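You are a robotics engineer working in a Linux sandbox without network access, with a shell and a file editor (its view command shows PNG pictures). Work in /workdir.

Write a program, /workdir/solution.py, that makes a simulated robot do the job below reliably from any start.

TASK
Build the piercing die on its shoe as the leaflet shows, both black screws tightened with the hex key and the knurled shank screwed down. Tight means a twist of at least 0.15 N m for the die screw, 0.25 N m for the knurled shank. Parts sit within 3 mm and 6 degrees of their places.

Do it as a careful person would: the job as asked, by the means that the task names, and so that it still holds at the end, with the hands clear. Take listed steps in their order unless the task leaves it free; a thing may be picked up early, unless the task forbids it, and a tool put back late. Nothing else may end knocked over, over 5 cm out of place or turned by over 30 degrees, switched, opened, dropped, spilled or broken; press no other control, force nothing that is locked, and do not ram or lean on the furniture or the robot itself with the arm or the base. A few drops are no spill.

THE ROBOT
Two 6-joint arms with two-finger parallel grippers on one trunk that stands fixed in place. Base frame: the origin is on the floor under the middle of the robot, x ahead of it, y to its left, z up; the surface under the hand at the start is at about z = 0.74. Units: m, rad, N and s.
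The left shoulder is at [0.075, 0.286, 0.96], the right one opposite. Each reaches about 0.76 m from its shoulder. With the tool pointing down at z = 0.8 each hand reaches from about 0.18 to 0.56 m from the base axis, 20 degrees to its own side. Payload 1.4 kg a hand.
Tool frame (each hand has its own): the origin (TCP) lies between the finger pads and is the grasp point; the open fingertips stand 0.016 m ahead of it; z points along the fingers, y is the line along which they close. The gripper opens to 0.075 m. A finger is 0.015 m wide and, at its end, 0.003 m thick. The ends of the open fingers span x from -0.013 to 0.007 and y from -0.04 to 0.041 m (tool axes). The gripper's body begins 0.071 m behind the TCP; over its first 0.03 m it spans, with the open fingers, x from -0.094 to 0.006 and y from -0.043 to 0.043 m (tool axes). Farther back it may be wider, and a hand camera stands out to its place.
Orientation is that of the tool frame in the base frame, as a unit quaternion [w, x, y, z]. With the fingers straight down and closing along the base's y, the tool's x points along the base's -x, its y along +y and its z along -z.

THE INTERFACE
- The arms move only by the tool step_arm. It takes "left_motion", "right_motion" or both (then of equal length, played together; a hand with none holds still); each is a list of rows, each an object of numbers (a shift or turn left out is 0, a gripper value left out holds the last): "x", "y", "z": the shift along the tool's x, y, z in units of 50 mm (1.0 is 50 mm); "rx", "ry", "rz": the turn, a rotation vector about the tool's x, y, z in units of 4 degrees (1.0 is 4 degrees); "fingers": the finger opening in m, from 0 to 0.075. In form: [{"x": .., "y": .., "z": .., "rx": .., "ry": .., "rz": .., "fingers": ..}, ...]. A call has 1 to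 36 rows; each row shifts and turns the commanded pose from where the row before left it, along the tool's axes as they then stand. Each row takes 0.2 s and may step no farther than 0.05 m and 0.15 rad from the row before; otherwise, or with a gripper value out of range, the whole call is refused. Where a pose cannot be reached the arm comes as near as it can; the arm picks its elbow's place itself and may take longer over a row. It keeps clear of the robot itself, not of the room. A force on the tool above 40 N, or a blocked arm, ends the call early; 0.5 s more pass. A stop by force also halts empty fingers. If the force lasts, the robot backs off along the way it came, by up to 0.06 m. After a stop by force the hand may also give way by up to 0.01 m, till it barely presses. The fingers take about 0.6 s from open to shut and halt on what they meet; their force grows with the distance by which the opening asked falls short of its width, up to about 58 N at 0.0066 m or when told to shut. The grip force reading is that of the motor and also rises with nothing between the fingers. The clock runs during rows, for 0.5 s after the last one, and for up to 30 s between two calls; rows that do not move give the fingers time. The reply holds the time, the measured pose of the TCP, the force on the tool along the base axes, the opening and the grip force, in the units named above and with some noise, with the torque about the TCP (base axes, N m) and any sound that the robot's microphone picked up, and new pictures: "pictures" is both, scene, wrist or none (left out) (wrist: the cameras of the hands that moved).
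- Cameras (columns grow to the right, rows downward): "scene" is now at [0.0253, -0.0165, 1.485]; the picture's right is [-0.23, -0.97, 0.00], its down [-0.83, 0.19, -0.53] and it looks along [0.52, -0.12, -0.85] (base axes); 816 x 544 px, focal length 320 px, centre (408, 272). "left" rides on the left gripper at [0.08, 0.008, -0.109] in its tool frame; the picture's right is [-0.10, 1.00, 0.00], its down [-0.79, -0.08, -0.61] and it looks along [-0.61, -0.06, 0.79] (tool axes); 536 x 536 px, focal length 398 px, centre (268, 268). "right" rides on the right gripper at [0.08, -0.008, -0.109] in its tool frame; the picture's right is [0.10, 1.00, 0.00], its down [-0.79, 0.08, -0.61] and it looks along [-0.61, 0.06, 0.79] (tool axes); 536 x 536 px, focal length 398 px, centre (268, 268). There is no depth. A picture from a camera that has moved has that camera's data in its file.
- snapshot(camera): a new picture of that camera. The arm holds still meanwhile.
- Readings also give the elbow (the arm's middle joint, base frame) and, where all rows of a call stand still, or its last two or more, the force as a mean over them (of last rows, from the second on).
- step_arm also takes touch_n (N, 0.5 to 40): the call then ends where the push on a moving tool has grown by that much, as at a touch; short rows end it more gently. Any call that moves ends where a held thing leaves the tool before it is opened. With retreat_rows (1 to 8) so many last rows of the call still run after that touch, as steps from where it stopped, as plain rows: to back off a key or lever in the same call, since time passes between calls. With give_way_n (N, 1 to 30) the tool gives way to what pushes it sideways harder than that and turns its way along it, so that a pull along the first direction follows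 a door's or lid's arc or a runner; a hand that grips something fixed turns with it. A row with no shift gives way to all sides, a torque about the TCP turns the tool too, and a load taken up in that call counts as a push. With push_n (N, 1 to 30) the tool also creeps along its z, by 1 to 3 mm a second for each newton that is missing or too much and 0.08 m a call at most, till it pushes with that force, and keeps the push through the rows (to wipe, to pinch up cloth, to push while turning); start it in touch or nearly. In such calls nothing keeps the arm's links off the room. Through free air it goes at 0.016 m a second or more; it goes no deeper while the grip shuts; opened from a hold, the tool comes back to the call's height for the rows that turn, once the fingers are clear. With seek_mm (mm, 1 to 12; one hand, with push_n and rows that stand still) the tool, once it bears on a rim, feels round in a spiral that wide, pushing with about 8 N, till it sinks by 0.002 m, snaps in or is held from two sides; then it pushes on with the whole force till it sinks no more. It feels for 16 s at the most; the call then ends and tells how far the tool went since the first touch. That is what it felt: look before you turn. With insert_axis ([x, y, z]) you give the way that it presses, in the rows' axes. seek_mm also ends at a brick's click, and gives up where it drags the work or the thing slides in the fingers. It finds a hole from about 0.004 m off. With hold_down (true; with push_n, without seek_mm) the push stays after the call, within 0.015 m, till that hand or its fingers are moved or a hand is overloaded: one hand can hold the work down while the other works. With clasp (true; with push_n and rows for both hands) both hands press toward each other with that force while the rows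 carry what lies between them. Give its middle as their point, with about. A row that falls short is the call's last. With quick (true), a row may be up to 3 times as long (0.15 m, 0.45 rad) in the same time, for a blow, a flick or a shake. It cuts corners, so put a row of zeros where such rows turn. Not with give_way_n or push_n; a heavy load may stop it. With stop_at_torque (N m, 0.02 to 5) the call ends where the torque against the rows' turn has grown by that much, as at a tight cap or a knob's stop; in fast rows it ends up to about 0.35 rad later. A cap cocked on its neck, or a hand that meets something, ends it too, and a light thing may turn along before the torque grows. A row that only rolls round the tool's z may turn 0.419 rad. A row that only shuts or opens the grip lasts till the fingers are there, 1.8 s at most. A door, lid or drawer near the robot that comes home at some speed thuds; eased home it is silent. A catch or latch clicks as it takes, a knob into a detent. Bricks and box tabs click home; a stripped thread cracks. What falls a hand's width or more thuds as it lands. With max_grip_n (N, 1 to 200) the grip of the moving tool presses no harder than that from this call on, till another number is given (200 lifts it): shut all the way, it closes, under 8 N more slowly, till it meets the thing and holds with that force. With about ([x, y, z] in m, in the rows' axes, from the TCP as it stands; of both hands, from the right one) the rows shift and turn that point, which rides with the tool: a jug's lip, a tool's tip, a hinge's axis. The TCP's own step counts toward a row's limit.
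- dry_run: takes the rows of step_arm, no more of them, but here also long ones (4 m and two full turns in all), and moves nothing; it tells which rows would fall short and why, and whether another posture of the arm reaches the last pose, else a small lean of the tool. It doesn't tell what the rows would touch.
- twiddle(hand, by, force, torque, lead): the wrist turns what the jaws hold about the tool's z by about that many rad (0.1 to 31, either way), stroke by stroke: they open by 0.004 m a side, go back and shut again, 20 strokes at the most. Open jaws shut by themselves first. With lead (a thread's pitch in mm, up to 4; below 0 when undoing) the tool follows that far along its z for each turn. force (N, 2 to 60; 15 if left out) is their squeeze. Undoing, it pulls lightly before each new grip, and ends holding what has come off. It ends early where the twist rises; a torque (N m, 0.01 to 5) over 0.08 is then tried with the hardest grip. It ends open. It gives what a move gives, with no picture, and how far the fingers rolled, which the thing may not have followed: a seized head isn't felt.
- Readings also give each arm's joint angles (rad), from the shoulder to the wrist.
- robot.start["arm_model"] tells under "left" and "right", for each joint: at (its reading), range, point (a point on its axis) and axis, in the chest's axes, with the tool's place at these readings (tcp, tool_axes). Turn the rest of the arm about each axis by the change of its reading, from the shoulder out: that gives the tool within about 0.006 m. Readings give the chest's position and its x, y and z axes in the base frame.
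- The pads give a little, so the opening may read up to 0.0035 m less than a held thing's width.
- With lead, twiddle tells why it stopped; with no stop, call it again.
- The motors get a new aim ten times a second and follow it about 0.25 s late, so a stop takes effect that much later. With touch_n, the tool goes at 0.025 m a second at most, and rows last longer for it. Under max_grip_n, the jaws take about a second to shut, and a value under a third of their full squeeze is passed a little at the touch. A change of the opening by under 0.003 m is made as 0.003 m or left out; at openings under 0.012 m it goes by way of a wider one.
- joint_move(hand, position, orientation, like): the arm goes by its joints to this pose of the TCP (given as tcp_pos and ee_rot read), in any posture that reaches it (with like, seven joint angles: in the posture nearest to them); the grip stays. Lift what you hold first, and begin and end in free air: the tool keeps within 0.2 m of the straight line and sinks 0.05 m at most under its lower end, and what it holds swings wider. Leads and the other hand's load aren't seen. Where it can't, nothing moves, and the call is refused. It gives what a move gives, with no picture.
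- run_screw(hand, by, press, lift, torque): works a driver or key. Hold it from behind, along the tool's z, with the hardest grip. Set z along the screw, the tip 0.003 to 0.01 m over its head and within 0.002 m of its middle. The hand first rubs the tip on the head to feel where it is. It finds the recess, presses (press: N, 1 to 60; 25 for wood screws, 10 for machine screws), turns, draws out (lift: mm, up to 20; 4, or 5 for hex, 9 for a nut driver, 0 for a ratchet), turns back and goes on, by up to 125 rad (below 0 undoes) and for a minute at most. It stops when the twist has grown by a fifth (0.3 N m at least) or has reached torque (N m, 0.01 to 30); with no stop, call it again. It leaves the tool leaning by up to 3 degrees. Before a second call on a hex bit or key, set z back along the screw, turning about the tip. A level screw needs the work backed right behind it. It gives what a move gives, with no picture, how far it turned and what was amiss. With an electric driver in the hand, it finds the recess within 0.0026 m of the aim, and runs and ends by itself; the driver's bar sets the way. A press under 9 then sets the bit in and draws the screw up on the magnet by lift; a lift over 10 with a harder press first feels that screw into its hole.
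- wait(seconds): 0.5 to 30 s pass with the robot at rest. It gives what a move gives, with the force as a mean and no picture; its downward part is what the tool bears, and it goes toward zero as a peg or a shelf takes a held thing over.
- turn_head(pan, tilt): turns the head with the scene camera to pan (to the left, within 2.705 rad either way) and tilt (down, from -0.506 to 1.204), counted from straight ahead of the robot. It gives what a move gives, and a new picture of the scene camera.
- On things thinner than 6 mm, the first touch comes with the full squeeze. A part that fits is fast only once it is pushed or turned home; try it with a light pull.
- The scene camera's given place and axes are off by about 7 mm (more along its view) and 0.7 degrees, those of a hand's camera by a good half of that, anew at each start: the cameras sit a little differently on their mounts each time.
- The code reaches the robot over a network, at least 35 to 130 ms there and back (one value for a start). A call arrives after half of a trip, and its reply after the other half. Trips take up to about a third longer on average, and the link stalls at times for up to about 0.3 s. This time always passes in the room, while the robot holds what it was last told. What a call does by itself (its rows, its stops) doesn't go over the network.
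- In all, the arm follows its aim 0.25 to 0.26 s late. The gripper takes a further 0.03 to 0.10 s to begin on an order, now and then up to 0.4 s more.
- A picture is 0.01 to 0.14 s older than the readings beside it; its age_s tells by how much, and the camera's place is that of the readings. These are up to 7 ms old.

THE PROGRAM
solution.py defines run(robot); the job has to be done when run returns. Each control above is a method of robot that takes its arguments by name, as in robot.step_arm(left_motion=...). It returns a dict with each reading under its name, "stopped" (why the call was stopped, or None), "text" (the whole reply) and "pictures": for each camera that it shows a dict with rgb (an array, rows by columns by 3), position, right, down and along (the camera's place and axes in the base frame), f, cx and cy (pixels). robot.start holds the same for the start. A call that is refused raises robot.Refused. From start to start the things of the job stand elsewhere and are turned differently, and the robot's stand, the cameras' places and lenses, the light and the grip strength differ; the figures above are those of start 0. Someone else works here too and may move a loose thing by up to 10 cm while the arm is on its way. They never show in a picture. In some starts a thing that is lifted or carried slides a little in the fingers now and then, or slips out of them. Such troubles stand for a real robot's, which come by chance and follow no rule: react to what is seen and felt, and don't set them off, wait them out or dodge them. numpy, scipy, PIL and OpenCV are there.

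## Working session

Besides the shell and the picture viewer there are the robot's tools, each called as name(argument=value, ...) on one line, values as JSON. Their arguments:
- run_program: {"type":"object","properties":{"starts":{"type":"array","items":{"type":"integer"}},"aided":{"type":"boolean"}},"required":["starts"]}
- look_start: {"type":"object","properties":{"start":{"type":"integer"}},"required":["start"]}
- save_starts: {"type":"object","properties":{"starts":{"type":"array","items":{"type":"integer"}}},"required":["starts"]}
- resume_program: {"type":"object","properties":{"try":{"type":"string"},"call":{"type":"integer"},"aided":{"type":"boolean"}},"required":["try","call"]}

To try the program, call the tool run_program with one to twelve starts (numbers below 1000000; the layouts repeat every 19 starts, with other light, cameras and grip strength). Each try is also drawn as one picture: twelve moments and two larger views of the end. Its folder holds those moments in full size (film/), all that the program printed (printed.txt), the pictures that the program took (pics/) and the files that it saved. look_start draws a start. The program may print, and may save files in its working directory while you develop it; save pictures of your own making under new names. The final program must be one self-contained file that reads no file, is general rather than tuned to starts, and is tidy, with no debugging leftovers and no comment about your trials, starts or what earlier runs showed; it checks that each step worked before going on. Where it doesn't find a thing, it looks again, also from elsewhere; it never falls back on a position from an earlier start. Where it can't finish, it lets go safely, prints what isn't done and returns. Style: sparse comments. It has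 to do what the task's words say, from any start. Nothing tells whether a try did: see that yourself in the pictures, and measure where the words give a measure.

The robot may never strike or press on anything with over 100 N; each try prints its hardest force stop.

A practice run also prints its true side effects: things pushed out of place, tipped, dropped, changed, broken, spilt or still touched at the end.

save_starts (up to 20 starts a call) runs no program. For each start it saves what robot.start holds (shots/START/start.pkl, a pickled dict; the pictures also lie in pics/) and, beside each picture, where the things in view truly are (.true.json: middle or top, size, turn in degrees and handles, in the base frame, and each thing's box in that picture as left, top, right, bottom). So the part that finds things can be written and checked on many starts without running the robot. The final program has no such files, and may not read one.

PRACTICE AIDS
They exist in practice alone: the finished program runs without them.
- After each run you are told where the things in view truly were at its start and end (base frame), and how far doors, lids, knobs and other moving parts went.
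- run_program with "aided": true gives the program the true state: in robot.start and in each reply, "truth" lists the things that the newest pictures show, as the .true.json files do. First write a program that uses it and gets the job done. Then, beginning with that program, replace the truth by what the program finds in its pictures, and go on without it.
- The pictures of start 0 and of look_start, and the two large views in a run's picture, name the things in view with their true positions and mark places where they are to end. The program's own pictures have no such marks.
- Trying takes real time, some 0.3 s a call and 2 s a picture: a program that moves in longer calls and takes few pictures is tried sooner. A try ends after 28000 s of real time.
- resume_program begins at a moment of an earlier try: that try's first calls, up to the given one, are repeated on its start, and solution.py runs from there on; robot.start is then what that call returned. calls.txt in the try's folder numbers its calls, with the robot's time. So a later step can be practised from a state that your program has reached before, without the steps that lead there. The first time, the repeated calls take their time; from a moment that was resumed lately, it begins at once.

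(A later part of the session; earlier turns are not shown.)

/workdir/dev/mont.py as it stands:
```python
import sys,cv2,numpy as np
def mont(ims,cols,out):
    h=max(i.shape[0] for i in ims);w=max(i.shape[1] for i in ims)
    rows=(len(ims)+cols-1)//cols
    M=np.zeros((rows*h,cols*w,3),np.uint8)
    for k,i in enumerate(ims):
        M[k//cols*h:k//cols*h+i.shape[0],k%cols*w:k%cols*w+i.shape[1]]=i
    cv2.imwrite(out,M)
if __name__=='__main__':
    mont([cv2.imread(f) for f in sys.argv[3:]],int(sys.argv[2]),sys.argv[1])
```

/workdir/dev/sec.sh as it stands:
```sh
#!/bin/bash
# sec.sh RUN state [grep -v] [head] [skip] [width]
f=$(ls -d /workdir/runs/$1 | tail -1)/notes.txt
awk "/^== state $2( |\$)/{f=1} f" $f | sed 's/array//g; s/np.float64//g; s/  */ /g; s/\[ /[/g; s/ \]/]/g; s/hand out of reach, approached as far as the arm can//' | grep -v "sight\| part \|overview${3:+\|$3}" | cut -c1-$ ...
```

```bash
cd /workdir; dev/sec.sh 050_start13 1637 "wide\|host" 34;  dev/sec.sh 050_start14 1592 "wide\|host" 24; cd dev; python - <<'EOF'
import glob,cv2
from mont import mont
F=[f for f in sorted(glob.glob('/workdir/runs/050_start13/shots/*.png')) if 1637<=int(f.split('/')[-1][:4])<1700 and 'nohost' not in f][:6]+[f for f in sorted(glob.glob('/workdir/runs/050_start14/shots/*.png')) if 1592<=int(f.split('/')[-1][:4])<1700 and 'nohost' not in f][:6]
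mont([cv2.imread(f) for f in F],3,'/workdir/v/a.png')
EOF
```

```text
== state 1637 fit a shank
shank plan left 1.44 3.45 tilt -64 [10.54 0. 24.47] drop 0 [466.44 187. 19.06] to [519.2 38.78 92.5]
 spot shank q 2.33 0.96 share 0.74 152 [2. -0.5 0.] [-0.78 -0.33 -0.41 0.82]
 miss [-0.05 0.14 -0.32]
 grip 42.6 44.0 [-0.22 0.04 0.01 -0.05 0.24 0.3]
 lag left [-8.62 0.32 2.15] [-8.89 0.32 2.28] None
 vantages 100 [(0, 202, 94, 68), (1, 278, -154, 16)]
 track 2 0.65 241 [-0.08 1.68 -0.55] slip [-0.42 -0.18 0.51 0.15 0.77 0.27] arm [-0.38 2.22 0.02] [0.31 0.33 0.35]
 miss [0.43 -0.55 0.86]
 down 6.98 1.36 [-0.51 1.17] F [-1.5 3.9 6.5] 0.6
 track 2 0.72 244 [-0.07 2.01 2.54] slip [0.24 -0.04 -0.53 0.17 0.32 0.27] arm [-0.62 3.98 2.09] [0.31 0.34 0.32]
 foot [0.28 -0.02 3.7]
 PECK 0.0 0.0 inf
 track 2 0.7 247 [-0.83 1.22 0.08] slip [0.14 -0.03 -0.38 0.11 0.03 0.2] arm [-1.32 3.18 -0.2] [0.3 0.33 0.32]
 miss [0.32 -0.41 -0.27]
 down 8.8 3.93 [-1.06 -0.78] F [-5. 1. 7.] 1.0
 PECK -0.0 0.0 inf
 miss [0.89 -0.82 -0.3]
 miss [-0.86 -0.62 -1.86]
 down 6.74 0.16 [-1.38 1.07] F [-1. 3.3 7.1] -1.9
 track 2 0.64 247 [1.08 0.6 2.37] slip [0.22 -0.04 -0.31 0.12 0.47 0.16] arm [-0.35 3.77 1.81] [0.3 0.34 0.32]
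 foot [0.26 0.91 2.95]
 PECK -0.41 1.75 inf
 miss [0.21 -0.41 -0.31]
 down 8.23 2.18 [-0.42 0.95] F [-1.4 4.6 7.8] 0.5
 track 2 0.67 246 [1.51 1.35 2.28] slip [0.18 -0.05 -0.26 0.11 0.42 0.14] arm [0.07 4.54 1.78] [0.3 0.33 0.32]
 foot [0.43 0.64 2.71]
 PECK -1.72 0.52 inf
 miss [-0.1 -0.38 -0.33]
 down 9.3 4.61 [0.36 1.97] F [-4.5 4. 7.4] -0.1
 PECK -1.31 -1.23 inf
 miss [0.05 -0.86 -0.55]
 down 11.33 5.36 [-1.86 0.72] F [-5.8 1.2 7.1] 0.1
 PECK 0.41 -1.75 inf
== state 1592 fit a shank
shank plan right 2.65 2.77 tilt -64 [10.54 0. 24.47] drop 0 [293. -39.47 19.06] to [414.49 -144.5 92.5]
 spot shank q 2.43 1.0 share 0.71 154 [0. 1.5 0.] [0.01 -0.03 0.45 0.05]
 miss [-1.05 0.4 -0.21]
 grip 42.9 44.0 [0.28 -0.77 0.11 -0.15 0.09 0.25]
 lag right [-6.77 -1.89 -0.34] [-6.01 -1.47 1.64] None
 vantages 100 [(0, 193, -92, 70), (1, 268, 167, 13)]
 track 2 0.7 256 [2.44 -0.2 -0.73] slip [-0.09 0.12 1.46 -0.14 1.2 -0.23] arm [2.3 -1.91 -0.03] [0.46 1.16 0.38]
 miss [0.55 0.28 -0.27]
 down 12.42 4.3 [1.05 -0.63] F [-2.8 -5.6 11.3] 2.8
 PECK 0.0 0.0 inf
 settle 2 [0.6 -1.9 -4.6] [0.05 -0.05 0.01]
 track 2 0.68 247 [0.71 -1.45 -0.62] slip [0.18 0. -0.25 0.08 0.23 0.17] arm [3.09 -3.3 -0.95] [0.43 1.18 0.4]
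 miss [-0.03 0.82 0.06]
 down 10.91 3.64 [1.56 -1.2] F [-3.8 -6.1 11.9] 0.7
 PECK -0.0 0.0 inf
 miss [-0.29 0.26 -1.09]
 down 14.58 6.9 [2.19 -1.84] F [-3.7 -6.4 12.4] 3
 PECK -0.41 1.75 inf
 miss [-0.54 0.29 -1.4]
 down 13.6 5.93 [2.19 0.6] F [-3.8 -4.1 10.7] 0.7
 PECK -1.72 0.52 inf
 miss [1.1 0.77 -0.93]
 miss [-0.32 -0.84 -0.97]
```

View /workdir/v/a.png

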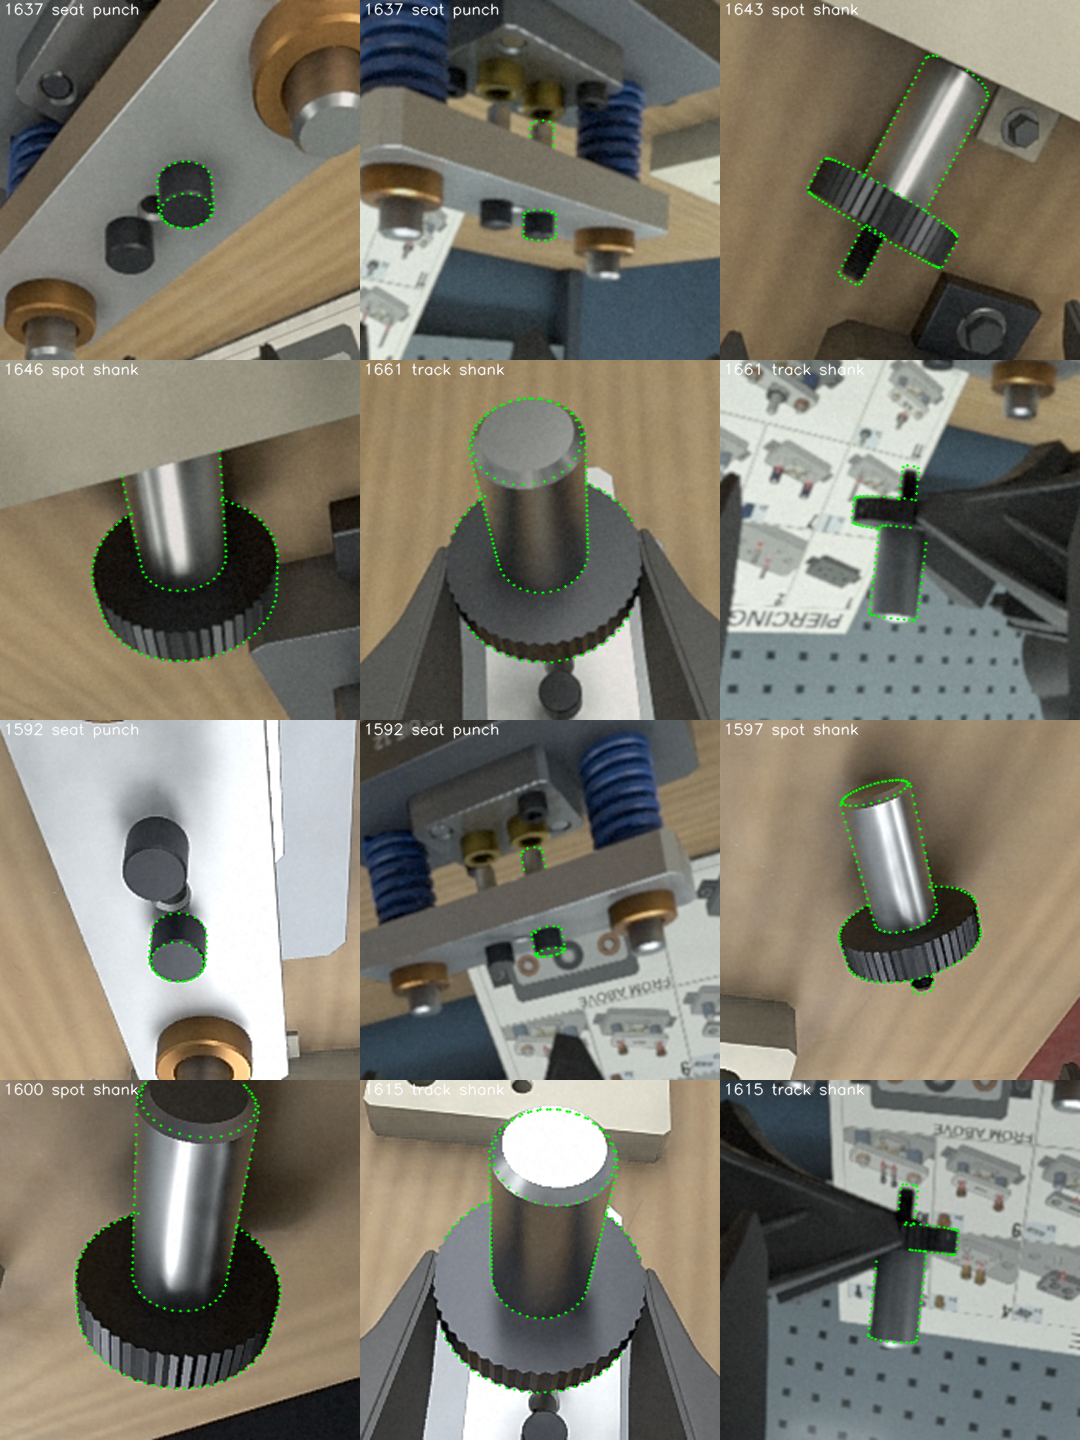

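```bash
cd /workdir; dev/sec.sh 050_start10 226 "wide\|host\|vant" 16;  dev/sec.sh 050_start11 208 "wide\|host\|vant" 22 1 200; dev/sec.sh 050_start9 460 "wide\|host\|vant" 22; dev/sec.sh 050_start12 1481 "wide\|host\|vant" 18 1 220
```

```text
== state 226 fit a pin
pin plan left 11.73 0.41 tilt -88 [14.13 0. 24.49] drop 0 [523.23 280.26 5.] to [332.63 117.63 5.]
 spot pin q 2.6 1.0 share 0.69 62 [-1. -0.5 0.] [0.44 0.26 -0.17 -0.43]
 miss [2.03 1.49 -14.59]
TROUBLE the left hand does not get to its place
pin plan left 12.02 0.42 tilt 96 [-14.34 0. 30.51] drop 0 [522.89 280.14 4.91] to [332.63 117.63 5.]
 spot pin q 2.82 1.0 share 0.8 75 [0.5 -0.5 0.] [-0.2 -0.07 -0.04 -0.03]
 miss [1.85 0.97 -14.22]
TROUBLE the left hand does not get to its place
pin plan left 13.93 0.42 tilt 96 [-14.34 0. 27.51] drop 0 [523.09 279.54 4.89] to [332.63 117.63 5.]
 lag left [-2.15 6.03 -0.06] [-2.01 6.02 0.24] None
 settle 2 [-0.5 0.4 0.8] [0.05 -0.01 -0.06]
 spot pin q 2.81 0.99 share 0.84 67 [0. -1. 0.] [0.3 0.06 -0.1 0.01]
 miss [-0.18 -0.67 -0.62]
 grip 8.4 10.0 [-0.52 -0.58 -0.37 -0.68 -0. 0.35]
 track 1 0.85 46 [1.03 0.47 -1.37] slip [-0.96 -0.33 1.82 0. 0.69 -0.11] arm [0. 0. -0.] [1.08 0.09 0.54]
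== state 208 fit a pin
pin plan right 4.3 0.74 tilt -88 [13.1 0. 25.46] drop 0 [471.29 -153.86 5.] to [287.63 102.63 5.]
 spot pin q 2.83 1.0 share 0.67 70 [0.5 2. 0.] [0.33 -0.05 -0.88 0.29]
 miss [5.56 -3.4 -13.39]
 miss [5.71 -2.51 -10.83]
 STOP right stopped in row 6 (right hand): the force on the tool passed its limit at 43 N (the readings are from after the stop); the commanded pose is now the measured one [] [-1.6 -2.7 11.8] 14.3
 miss [7.32 -5.88 -20.32]
TROUBLE the right hand does not get to its place
pin plan right 7.65 0.74 tilt -88 [14.13 0. 24.49] drop 0 [472.29 -151.93 4.56] to [287.63 102.63 5.]
 lag right [8.32 -3.44 0.14] [2.28 0.11 -2.03] None
 spot pin q 2.85 1.0 share 0.57 70 [0.5 0.5 0.] [0.03 -0.31 -0.73 -0.01]
 miss [5.1 -3.83 -14.4]
 miss [6.4 -3.01 -10.8]
 miss [5.96 -1.79 -9.94]
TROUBLE the right hand does not get to its place
pin plan right 8.23 0.74 tilt -88 [14.13 0. 24.49] drop 0 [472.85 -151.89 4.19] to [287.63 102.63 5.]
 spot pin q 2.83 1.0 share 0.69 70 [0.5 1. 0.] [-0.17 -0.22 -0.43 0.22]
 miss [0.2 -0.29 -0.83]
 grip 8.8 10.0 [-0.16 0.06 -0.62 0.03 0.36 0.21]
 track 1 0.78 27 [0.33 0.45 -0.36] slip [-0.59 0.08 0.23 -0. 0.34 -0.02] arm [0. -0. -0.] [0.77 0.23 0.65]
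 miss [0.26 -0.59 -2.46]
 down 1.15 -1 [-1.36 0.36] F [-3.6 -5.2 3.] 0.1
== state 460 tighten the screws
key plan 14.66 right tilt 48.0 17 [126, 126]
 spot key q 2.14 0.95 share 0.49 94 [5. -4.5 0.] [0.16 0.4 -0.4 0.68]
 miss [10.58 0.14 -0.23]
 miss [10.41 -0.33 -0.04]
 miss [10.24 -0.28 -0.23]
TROUBLE the right hand does not get to its place
key plan 14.53 right tilt 48.0 17 [126, 126]
 tight path -6.9 right [610.39 -438.66 106.92] [594.09 -400.84 168.31] 8.92
 spot key q 2.47 0.78 share 0.53 119 [-1.5 -6.5 0.] [-0.09 1.15 -0.23 -0.23]
 miss [14.72 -0.4 2.02]
 miss [15.18 0.11 0.11]
 miss [15.95 -0.22 0.9]
TROUBLE the right hand does not get to its place
key plan 14.66 right tilt 48.0 17 [126, 126]
 tight path -11.55 right [601.62 -436.19 104.6] [580.72 -412.8 170.89] 3.57
 spot key q 1.89 0.9 share 0.43 93 [-5. -1.5 0.] [-0.23 0.16 0.02 0.23]
 miss [1.34 -0.47 0.57]
 grip 17.2 18 [0.09 0.96 0.98 -0.07 0.14 0.28]
== state 521 
 track 3 0.75 314 [-2.49 -0.62 0.43] slip [-1.43 0.5 0.61 -0.5 1.06 0.37] arm [-1. -0.1 -0.25] [1.57 0.37 0.57]
 head [485.19 -34.85 53.51] 0.81 54 (([4.81, -2.15, -0.01]), -165.0, 0) 
== state 1481 fit a bush
bush plan right 21.12 2.47 tilt -40 [5.14 0. 30.13] drop 6 [673.57 -506.41 13.5] to [503.26 -21.72 75.]
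 tight path -7.77 right [499.37 -136.75 166.44] [671.07 -501.76 53.] -7.49
 spot bush q 2.56 1.0 share 0.47 126 [7.5 -2.5 0.] [0.17 0.02 -1.26 0.06]
 miss [0.78 1.92 -6.63]
 grip 4.2 30.0 [7.45 -2.65 -2.27 0.92 2.64 0.98]
LOST the bush did not come between the fingers
 STOP right stopped in row 20 (right hand): the force on the tool passed its limit at 40 N (the readings are from after the stop); the commanded pose is now the measured one [] [-2.9 1.1 -6.6] 75.0
 STOP right stopped in row 4 (right hand): the force on the tool passed its limit at 44 N (the readings are from after the stop); the commanded pose is now the measured one [] [12.4 -4.1 -7.5] 75.0
 STOP right stopped in row 3 (right hand): the force on the tool passed its limit at 44 N (the readings are from after the stop); the commanded pose is now the measured one [] [5.7 -1.5 -0.6] 75.0
sweep 55 10 8 0
bush plan right 3.64 2.42 tilt 56 [-9.1 0. 33.76] drop 3 [690.48 -505.93 13.5] to [503.26 -21.72 75.]
 lag right [3.28 3.84 2.65] [1.46 1.05 0.34] None
 spot bush q 2.36 1.0 share 0.62 85 [3. -1.5 0.] [0.7 0.22 0.13 -0.04]
 tight path -15.03 right [548.46 -527.53 225.54] [685.93 -498.05 53.76] -6.21
TROUBLE no clear path
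bush plan right 4.79 2.42 tilt 56 [-9.1 0. 33.76] drop 3 [694.53 -507.1 13.56] to [503.26 -21.72 75.]
 spot bush q 2.39 0.98 share 0.6 98 [-3.5 1. 0.] [0.15 -0.35 -0.04 -0.05]
```

```bash
cd /workdir && ls dev && wc -l dev/m*.py
```

```text
RESUME
__pycache__
build.py
c1.py
c2.py
c3.py
cal.pkl
d1.py
d2.py
d3.py
d4.py
d5.py
d6.py
d7.py
data.py
f1.py
g1.py
g2.py
g3.py
g4.py
g5.py
g6.py
g7.py
k0.py
k1.py
k2.py
k3.py
k4.py
k5.py
k6.py
k7.py
k8.py
kin.py
lib.py
mont.py
n.sh
notes.txt
p1.py
p2.py
p3.py
q1.py
res.pkl
s.sh
sec.sh
sh.py
simple.py
sub.py
t1.py
t2.py
t3.py
t4.py
t5.py
vis0.py
x_a.py
x_b.py
x_c.py
x_cal.py
x_common.py
x_d.py
x_d0.py
x_e.py
x_f.py
x_g.py
x_j.py
x_settle.py
x_survey.py
10 dev/mont.py
```

```bash
cd /workdir && cat dev/m7_plan.py
```

```text
cat: dev/m7_plan.py: No such file or directory
```

```bash
cd /workdir && wc -l src/*.py && cat src/m7_plan.py
```

```text
   122 src/m0_geom.py
   152 src/m1_arm.py
    69 src/m2_view.py
   215 src/m3_things.py
   172 src/m4_edges.py
    97 src/m4b_calib.py
    75 src/m4c_scene.py
   241 src/m4d_parts.py
   217 src/m5_body.py
   192 src/m6_survey.py
   235 src/m7_plan.py
   260 src/m8_hands.py
   135 src/m8b_screw.py
   160 src/m9_build.py
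    10 src/m9_main.py
  2352 total


# ---------------------------------------------------------------- choosing grasps

# Which solids of a part the fingers may take, and how far under their tops.
GRIPPED = {'pin': {0: (7, 10, 14)}, 'button': {1: (3, 5), 0: (7, 10)}, 'screw': {1: (2.5, 4.5), 0: (11, 14)},
           'pillar': {0: (18, 35, 55)}, 'spring': {0: (10, 18)}, 'bush': {1: (3, 5), 0: (8, 11)},
           'punch': {1: (4, 6), 0: (15,)}, 'shank': {2: (10, 18), 1: (5,)}, 'block': {0: (6, 8)}, 'plate': {0: (8, 10)},
           'key': {0: (25, 40)}}
PINCHES = ((4, 14), (3, 13), (1.5, 11), (0, 8), (-3, 3))


def on_pads(points):
    x, z = points[:, 0], points[:, 2]
    return (x < 6) & (z < 15) & (z > -12) & (x > np.interp(-z, -FINGER[:, 0], FINGER[:, 1]) + 1)


class Hold:
    """A way to hold a part: the tool's pose in the part's frame, and the width between the fingers."""

    def __init__(self, pose, pinch, width, cost):
        self.pose, self.pinch, self.width, self.cost = pose, pinch, width, cost

    def askew(self, angle):
        """The tool's pose for a grip in which the jaws swing the part round by an angle."""
        point = apply(self.pose, self.pinch)
        return shift(*point) @ rot_x(angle) @ shift(*-point) @ self.pose


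@cache
def holds(kind):
    shape, found = SHAPES[kind], []
    itself = Obstacles([Thing(kind, np.eye(4))])
    finger, hand = hand_cloud(0)
    for index, depths in GRIPPED[kind].items():
        solid = shape.solids[index]
        middle, half = solid.pose[2, 3], solid.half
        ways = [(0, 2 * half[1], 0)] * (kind != 'key') + [(np.pi / 2, 2 * half[0], 2)] * (kind in ('block', 'key'))
        span = np.arange(0.25 - half[2], half[2], 0.5)
        face = np.array(list(product([0] if solid.round else (-6, -3, 0, 3, 6), [0], middle + span)))
        tilts = [t for t in (*range(-160, 161, 8), 52, 60) if solid.round or abs(t) < 65]
        for (turn, width, extra), tilt, depth, (x, z) in product(ways, tilts, depths, PINCHES):
            T = rot_z(turn) @ shift(z=middle + half[2] - depth) @ pointing(0, rad(tilt)) @ shift(-x, 0, -z)
            contact = on_pads(apply(inverse(T), apply(rot_z(turn), face))).mean() * 2 * half[2]
            cloud = np.vstack([finger + (0, width / 2 + 3, 0, 0), hand])
            collar = itself.each(apply(T, finger[:, :3] + (0, width / 2, 0)))[itself.half[:, 0, 0] > half[0]]
            if contact > 4 and (collar > 2.5).all() and (itself.distance(apply(T, cloud[:, :3]), 70) - cloud[:, 3]).min() > 1:
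                found.append(Hold(T, (x, 0, z), width, extra + 14 / min(contact, 20) + max(z - 11, 0) ** 2 / 6))
    if shape.round and shape.height < 66:
        for side, (x, z) in product((-1, 1), PINCHES[:4]):
            T = shift(z=shape.height / 2) @ rot_x(side * np.pi / 2) @ shift(-x, 0, -z)
            found.append(Hold(T, (x, 0, z), shape.height, 4 + z / 4))
    return found


def variants(kind, pose):
    """The poses in which a part looks the same."""
    shape = SHAPES[kind]
    if not shape.round:
        return [pose, pose @ rot_z(np.pi)]
    if pose[2, 2] < -0.9 and kind in REVERSIBLE:
        pose = pose @ shift(z=shape.height) @ rot_x(np.pi)
    if abs(pose[2, 2]) > 0.9:
        return [pose @ rot_z(rad(a)) for a in range(0, 360, 15)]
    ends = [pose] + [pose @ shift(z=shape.height) @ rot_x(np.pi)] * (kind in REVERSIBLE)
    return [T @ rot_z(np.arctan2(T[2, 1], T[2, 0]) + rad(a)) for T in ends for a in (*range(0, 360, 15), -7, 7, 173, 187)]


class Seat:
    """A pose for a part: on a flat top, or in or on hosts, which it meets at the height of their mouth."""

    def __init__(self, pose, hosts=(), mouth=None):
        self.pose, self.hosts, self.mouth = pose, hosts, mouth

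    @property
    def depth(self):
        return self.mouth - self.pose[2, 3]

    @property
    def entry(self):
        return np.r_[self.pose[:2, 3], self.mouth]


class Stance:
    """Where a hand stands at a seat, how far it rises from there, how early it lets go and how wide it opens."""
    astray = np.zeros(3)

    def __init__(self, seat, arm, hold, tool, rise, drop, opening, cost):
        self.seat, self.arm, self.hold, self.tool, self.part = seat, arm, hold, tool, tool @ inverse(hold.pose)
        self.rise, self.drop, self.opening, self.cost = rise, drop, opening, cost


class Site:
    """The ways in which the hands can come straight down on a part in a seat."""

    def __init__(self, body, thing, seat, drops=(0,), others=None, skews=(0,)):
        self.body, self.seat, self.drops, self.known = body, seat, drops, {}
        pose = seat.pose
        self.holds, parts = holds(thing.kind), np.array(variants(thing.kind, pose))
        others = others or body.others(thing)
        self.firm = Obstacles([t for t in others if t.firm])
        self.loose = Obstacles([t for t in others if not t.firm])
        self.tools = tools = np.concatenate([parts @ np.array([h.askew(a) if a else h.pose for h in self.holds])[:, None]
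                                             for a in skews], 1)
        top = apply(pose, thing.shape.vertices)[:, 2].max()
        self.rises = np.maximum(top + 26 - tools[..., 2, 3], 20 if seat.mouth is None else seat.depth + 12)
        tilt, lean = np.arccos(-tools[..., 2, 2].clip(-1, 1)), abs(tools[..., 2, 1])
        usable = (tilt < 1.45) & (lean < 0.6)
        awkward = 1.35 * tilt ** 2 + 8 * lean + 10 * np.repeat(np.abs(skews), len(parts))
        ends = np.array([tools[usable]] * 2)
        ends[1, :, 2, 3] += self.rises[usable]
        self.strain = {}
        for arm in body.arms:
            margin = np.zeros(usable.shape)
            margin[usable] = arm.margin(ends).min(0)
            self.strain[arm] = np.where(margin > 0.015, 0.12 / margin.clip(0.01, 0.6) + awkward, np.inf)

    def stance(self, arm, index):
        if (arm, index) not in self.known:
            self.known[arm, index] = self.search(arm, index)
        return self.known[arm, index]

    def search(self, arm, index):
        hold, strain, best = self.holds[index], self.strain[arm][index], None
        for i in np.argsort(strain)[:np.isfinite(strain).sum()]:
            for drop, room in product(self.drops, (7, 3.5, 2)):
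                cost = strain[i] + 10 / room ** 2 + drop / 6
                if best and best.cost < cost + 0.1:
                    continue
                opening, rise = min(hold.width + 2 * room, 75), self.rises[index, i]
                cost += self.crowding(self.body.cloud(arm, opening), shift(z=drop) @ self.tools[index, i], rise - drop)
                if cost < (best.cost if best else 50):
                    best = Stance(self.seat, arm, hold, self.tools[index, i], rise, drop, opening, cost)
        return best

    def crowding(self, cloud, T, rise):
        points, radii = apply(T, cloud[:, :3]), cloud[:, 3]
        if (points[:, 2] - radii).min() < -0.5:
            return np.inf
        firm, loose = min(6, 6 * ((points[:, 2] + 0.5) / (radii + 0.5)).min() - 5.5), 12
        for z in np.linspace(0, rise, 2 + int(rise / 22)):
            firm = min(firm, (self.firm.distance(points + z * UP, 60) - radii).min())
            if firm < -1.5:
                return np.inf
            loose = min(loose, (self.loose.distance(points + z * UP, 65) - radii).min())
            if loose < 0.8:
                return np.inf
        return 1.8 / max(firm, 0.5) + 3 * max(0.5 - firm, 0) + 12 / loose - 1.3

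    def best_cost(self):
        """The cost of the handiest stance."""
        best = transfer(self, self)
        return best[0] / 2 if best else np.inf


def transfer(source, target, bound=40.0):
    """The cheapest pair of stances that carries a part from one site to another, with its cost."""
    arms, best = list(source.strain), None
    least = np.array([source.strain[arm].min(1) + target.strain[arm].min(1) for arm in arms])
    least += [hold.cost + 0.5 for hold in source.holds]
    for side, index in zip(*np.unravel_index(np.argsort(least, None), least.shape)):
        if least[side, index] > bound:
            break
        if (a := source.stance(arms[side], index)) and (b := target.stance(arms[side], index)):
            if a.hold.cost + a.cost + b.cost < bound:
                bound = a.hold.cost + a.cost + b.cost
                best = (bound, a, b)
    return best


class Planner(Surveyor):
    """Finds a way to bring a part to a site, with a stop between where one grasp cannot do it."""

    def free_places(self, thing, count):
        """Clear places on the bench, spread out, the handiest first."""
        grid = np.mgrid[180:700:15, -800:800:15, 10:11].reshape(3, -1).T.astype(float)
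        size = max(thing.shape.radius, thing.shape.height / 2)
        grid = grid[self.on_bench(grid, 35 + size)]
        room = Obstacles(self.others(thing)).distance(grid, 200) - size
        reach = np.array([norm(grid[:, :2] - arm.base[:2], axis=1) for arm in self.arms])
        cost = 900 / np.clip(room, 1, 70) + np.maximum(reach - 400, 0).sum(0) / 12 + np.maximum(300 - reach, 0).sum(0) / 4
        cost[room < 14] = np.inf
        places = []
        while len(places) < count and np.isfinite(cost.min()):
            places.append(grid[cost.argmin(), :2])
            cost[norm(grid[:, :2] - places[-1], axis=1) < 70] = np.inf
        return places

    def stops(self, thing):
        """Sites where a part can be set down on its way, each with a price for the risk."""
        kind, shape = thing.kind, thing.shape
        others = self.others(thing) + [Thing('die', self.shoe.pose)]
        upright = thing.pose[2, 2] > 0.9
        if not upright and kind in ('shank', 'pillar', 'screw'):
            taken = Obstacles([t for t in others if not t.firm])
            foot = shape.solids[0]
            for x, y, z, radius in self.rack.shape.holes:
                pose = self.rack.pose @ shift(x, y, max(6, z - 2 * foot.half[2]))
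                if foot.half[0] + 0.2 < radius < foot.half[0] + 2 and taken.distance(apply(pose, shape.skin)).min() > 8:
                    yield Site(self, thing, Seat(pose, [self.rack], z), (0, 4, 8), others), 1
        for x, y in self.free_places(thing, 6):
            for tilt in RESTS[kind]:
                if tilt == 0 or not upright and tilt < 180:
                    for yaw in range(0, 360 if tilt else 45 if shape.round else 180, 45):
                        seat = Seat(flat(x, y, rad(yaw)) @ resting(kind, tilt))
                        yield Site(self, thing, seat, others=others), 1.5 * (tilt > 0)

    def seat_of(self, thing):
        if thing.seat:
            return Seat(thing.pose, thing.seat.hosts, thing.seat.mouth)
        for holder in (self.rack, self.stand):
            if Obstacles([holder]).distance(thing.pose[None, :3, 3])[0] < -2:
                return Seat(thing.pose, [holder], 25)
        return Seat(thing.pose)

    def route(self, thing, target, direct=True):
        """The cost of the best way and the stances of its first leg."""
        source = Site(self, thing, self.seat_of(thing))
        if source.best_cost() > 7:
            source = Site(self, thing, source.seat, skews=(0, -0.2, 0.2))
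        best = direct and transfer(source, target) or (90.0, None, None)
        floor = source.best_cost() + target.best_cost() + 5
        for site, risk in self.stops(thing) if best[0] > floor else ():
            spent = 3 + risk
            if first := transfer(source, site, min(best[0] - spent - 2.5, 40)):
                second = transfer(site, target, min(best[0] - spent - first[0], 40))
                if (total := spent + first[0] + (second[0] if second else 45)) < best[0]:
                    best = (total, *first[1:])
        return best

    def cut_off(self, thing):
        """Whether the growing die would get between the hands and a part."""
        others, seat = [t for t in self.others(thing) if t.firm], self.seat_of(thing)
        return (Site(self, thing, seat, others=others + [Thing('die', self.shoe.pose)]).best_cost()
                > Site(self, thing, seat, others=others).best_cost() + 2.5)
```

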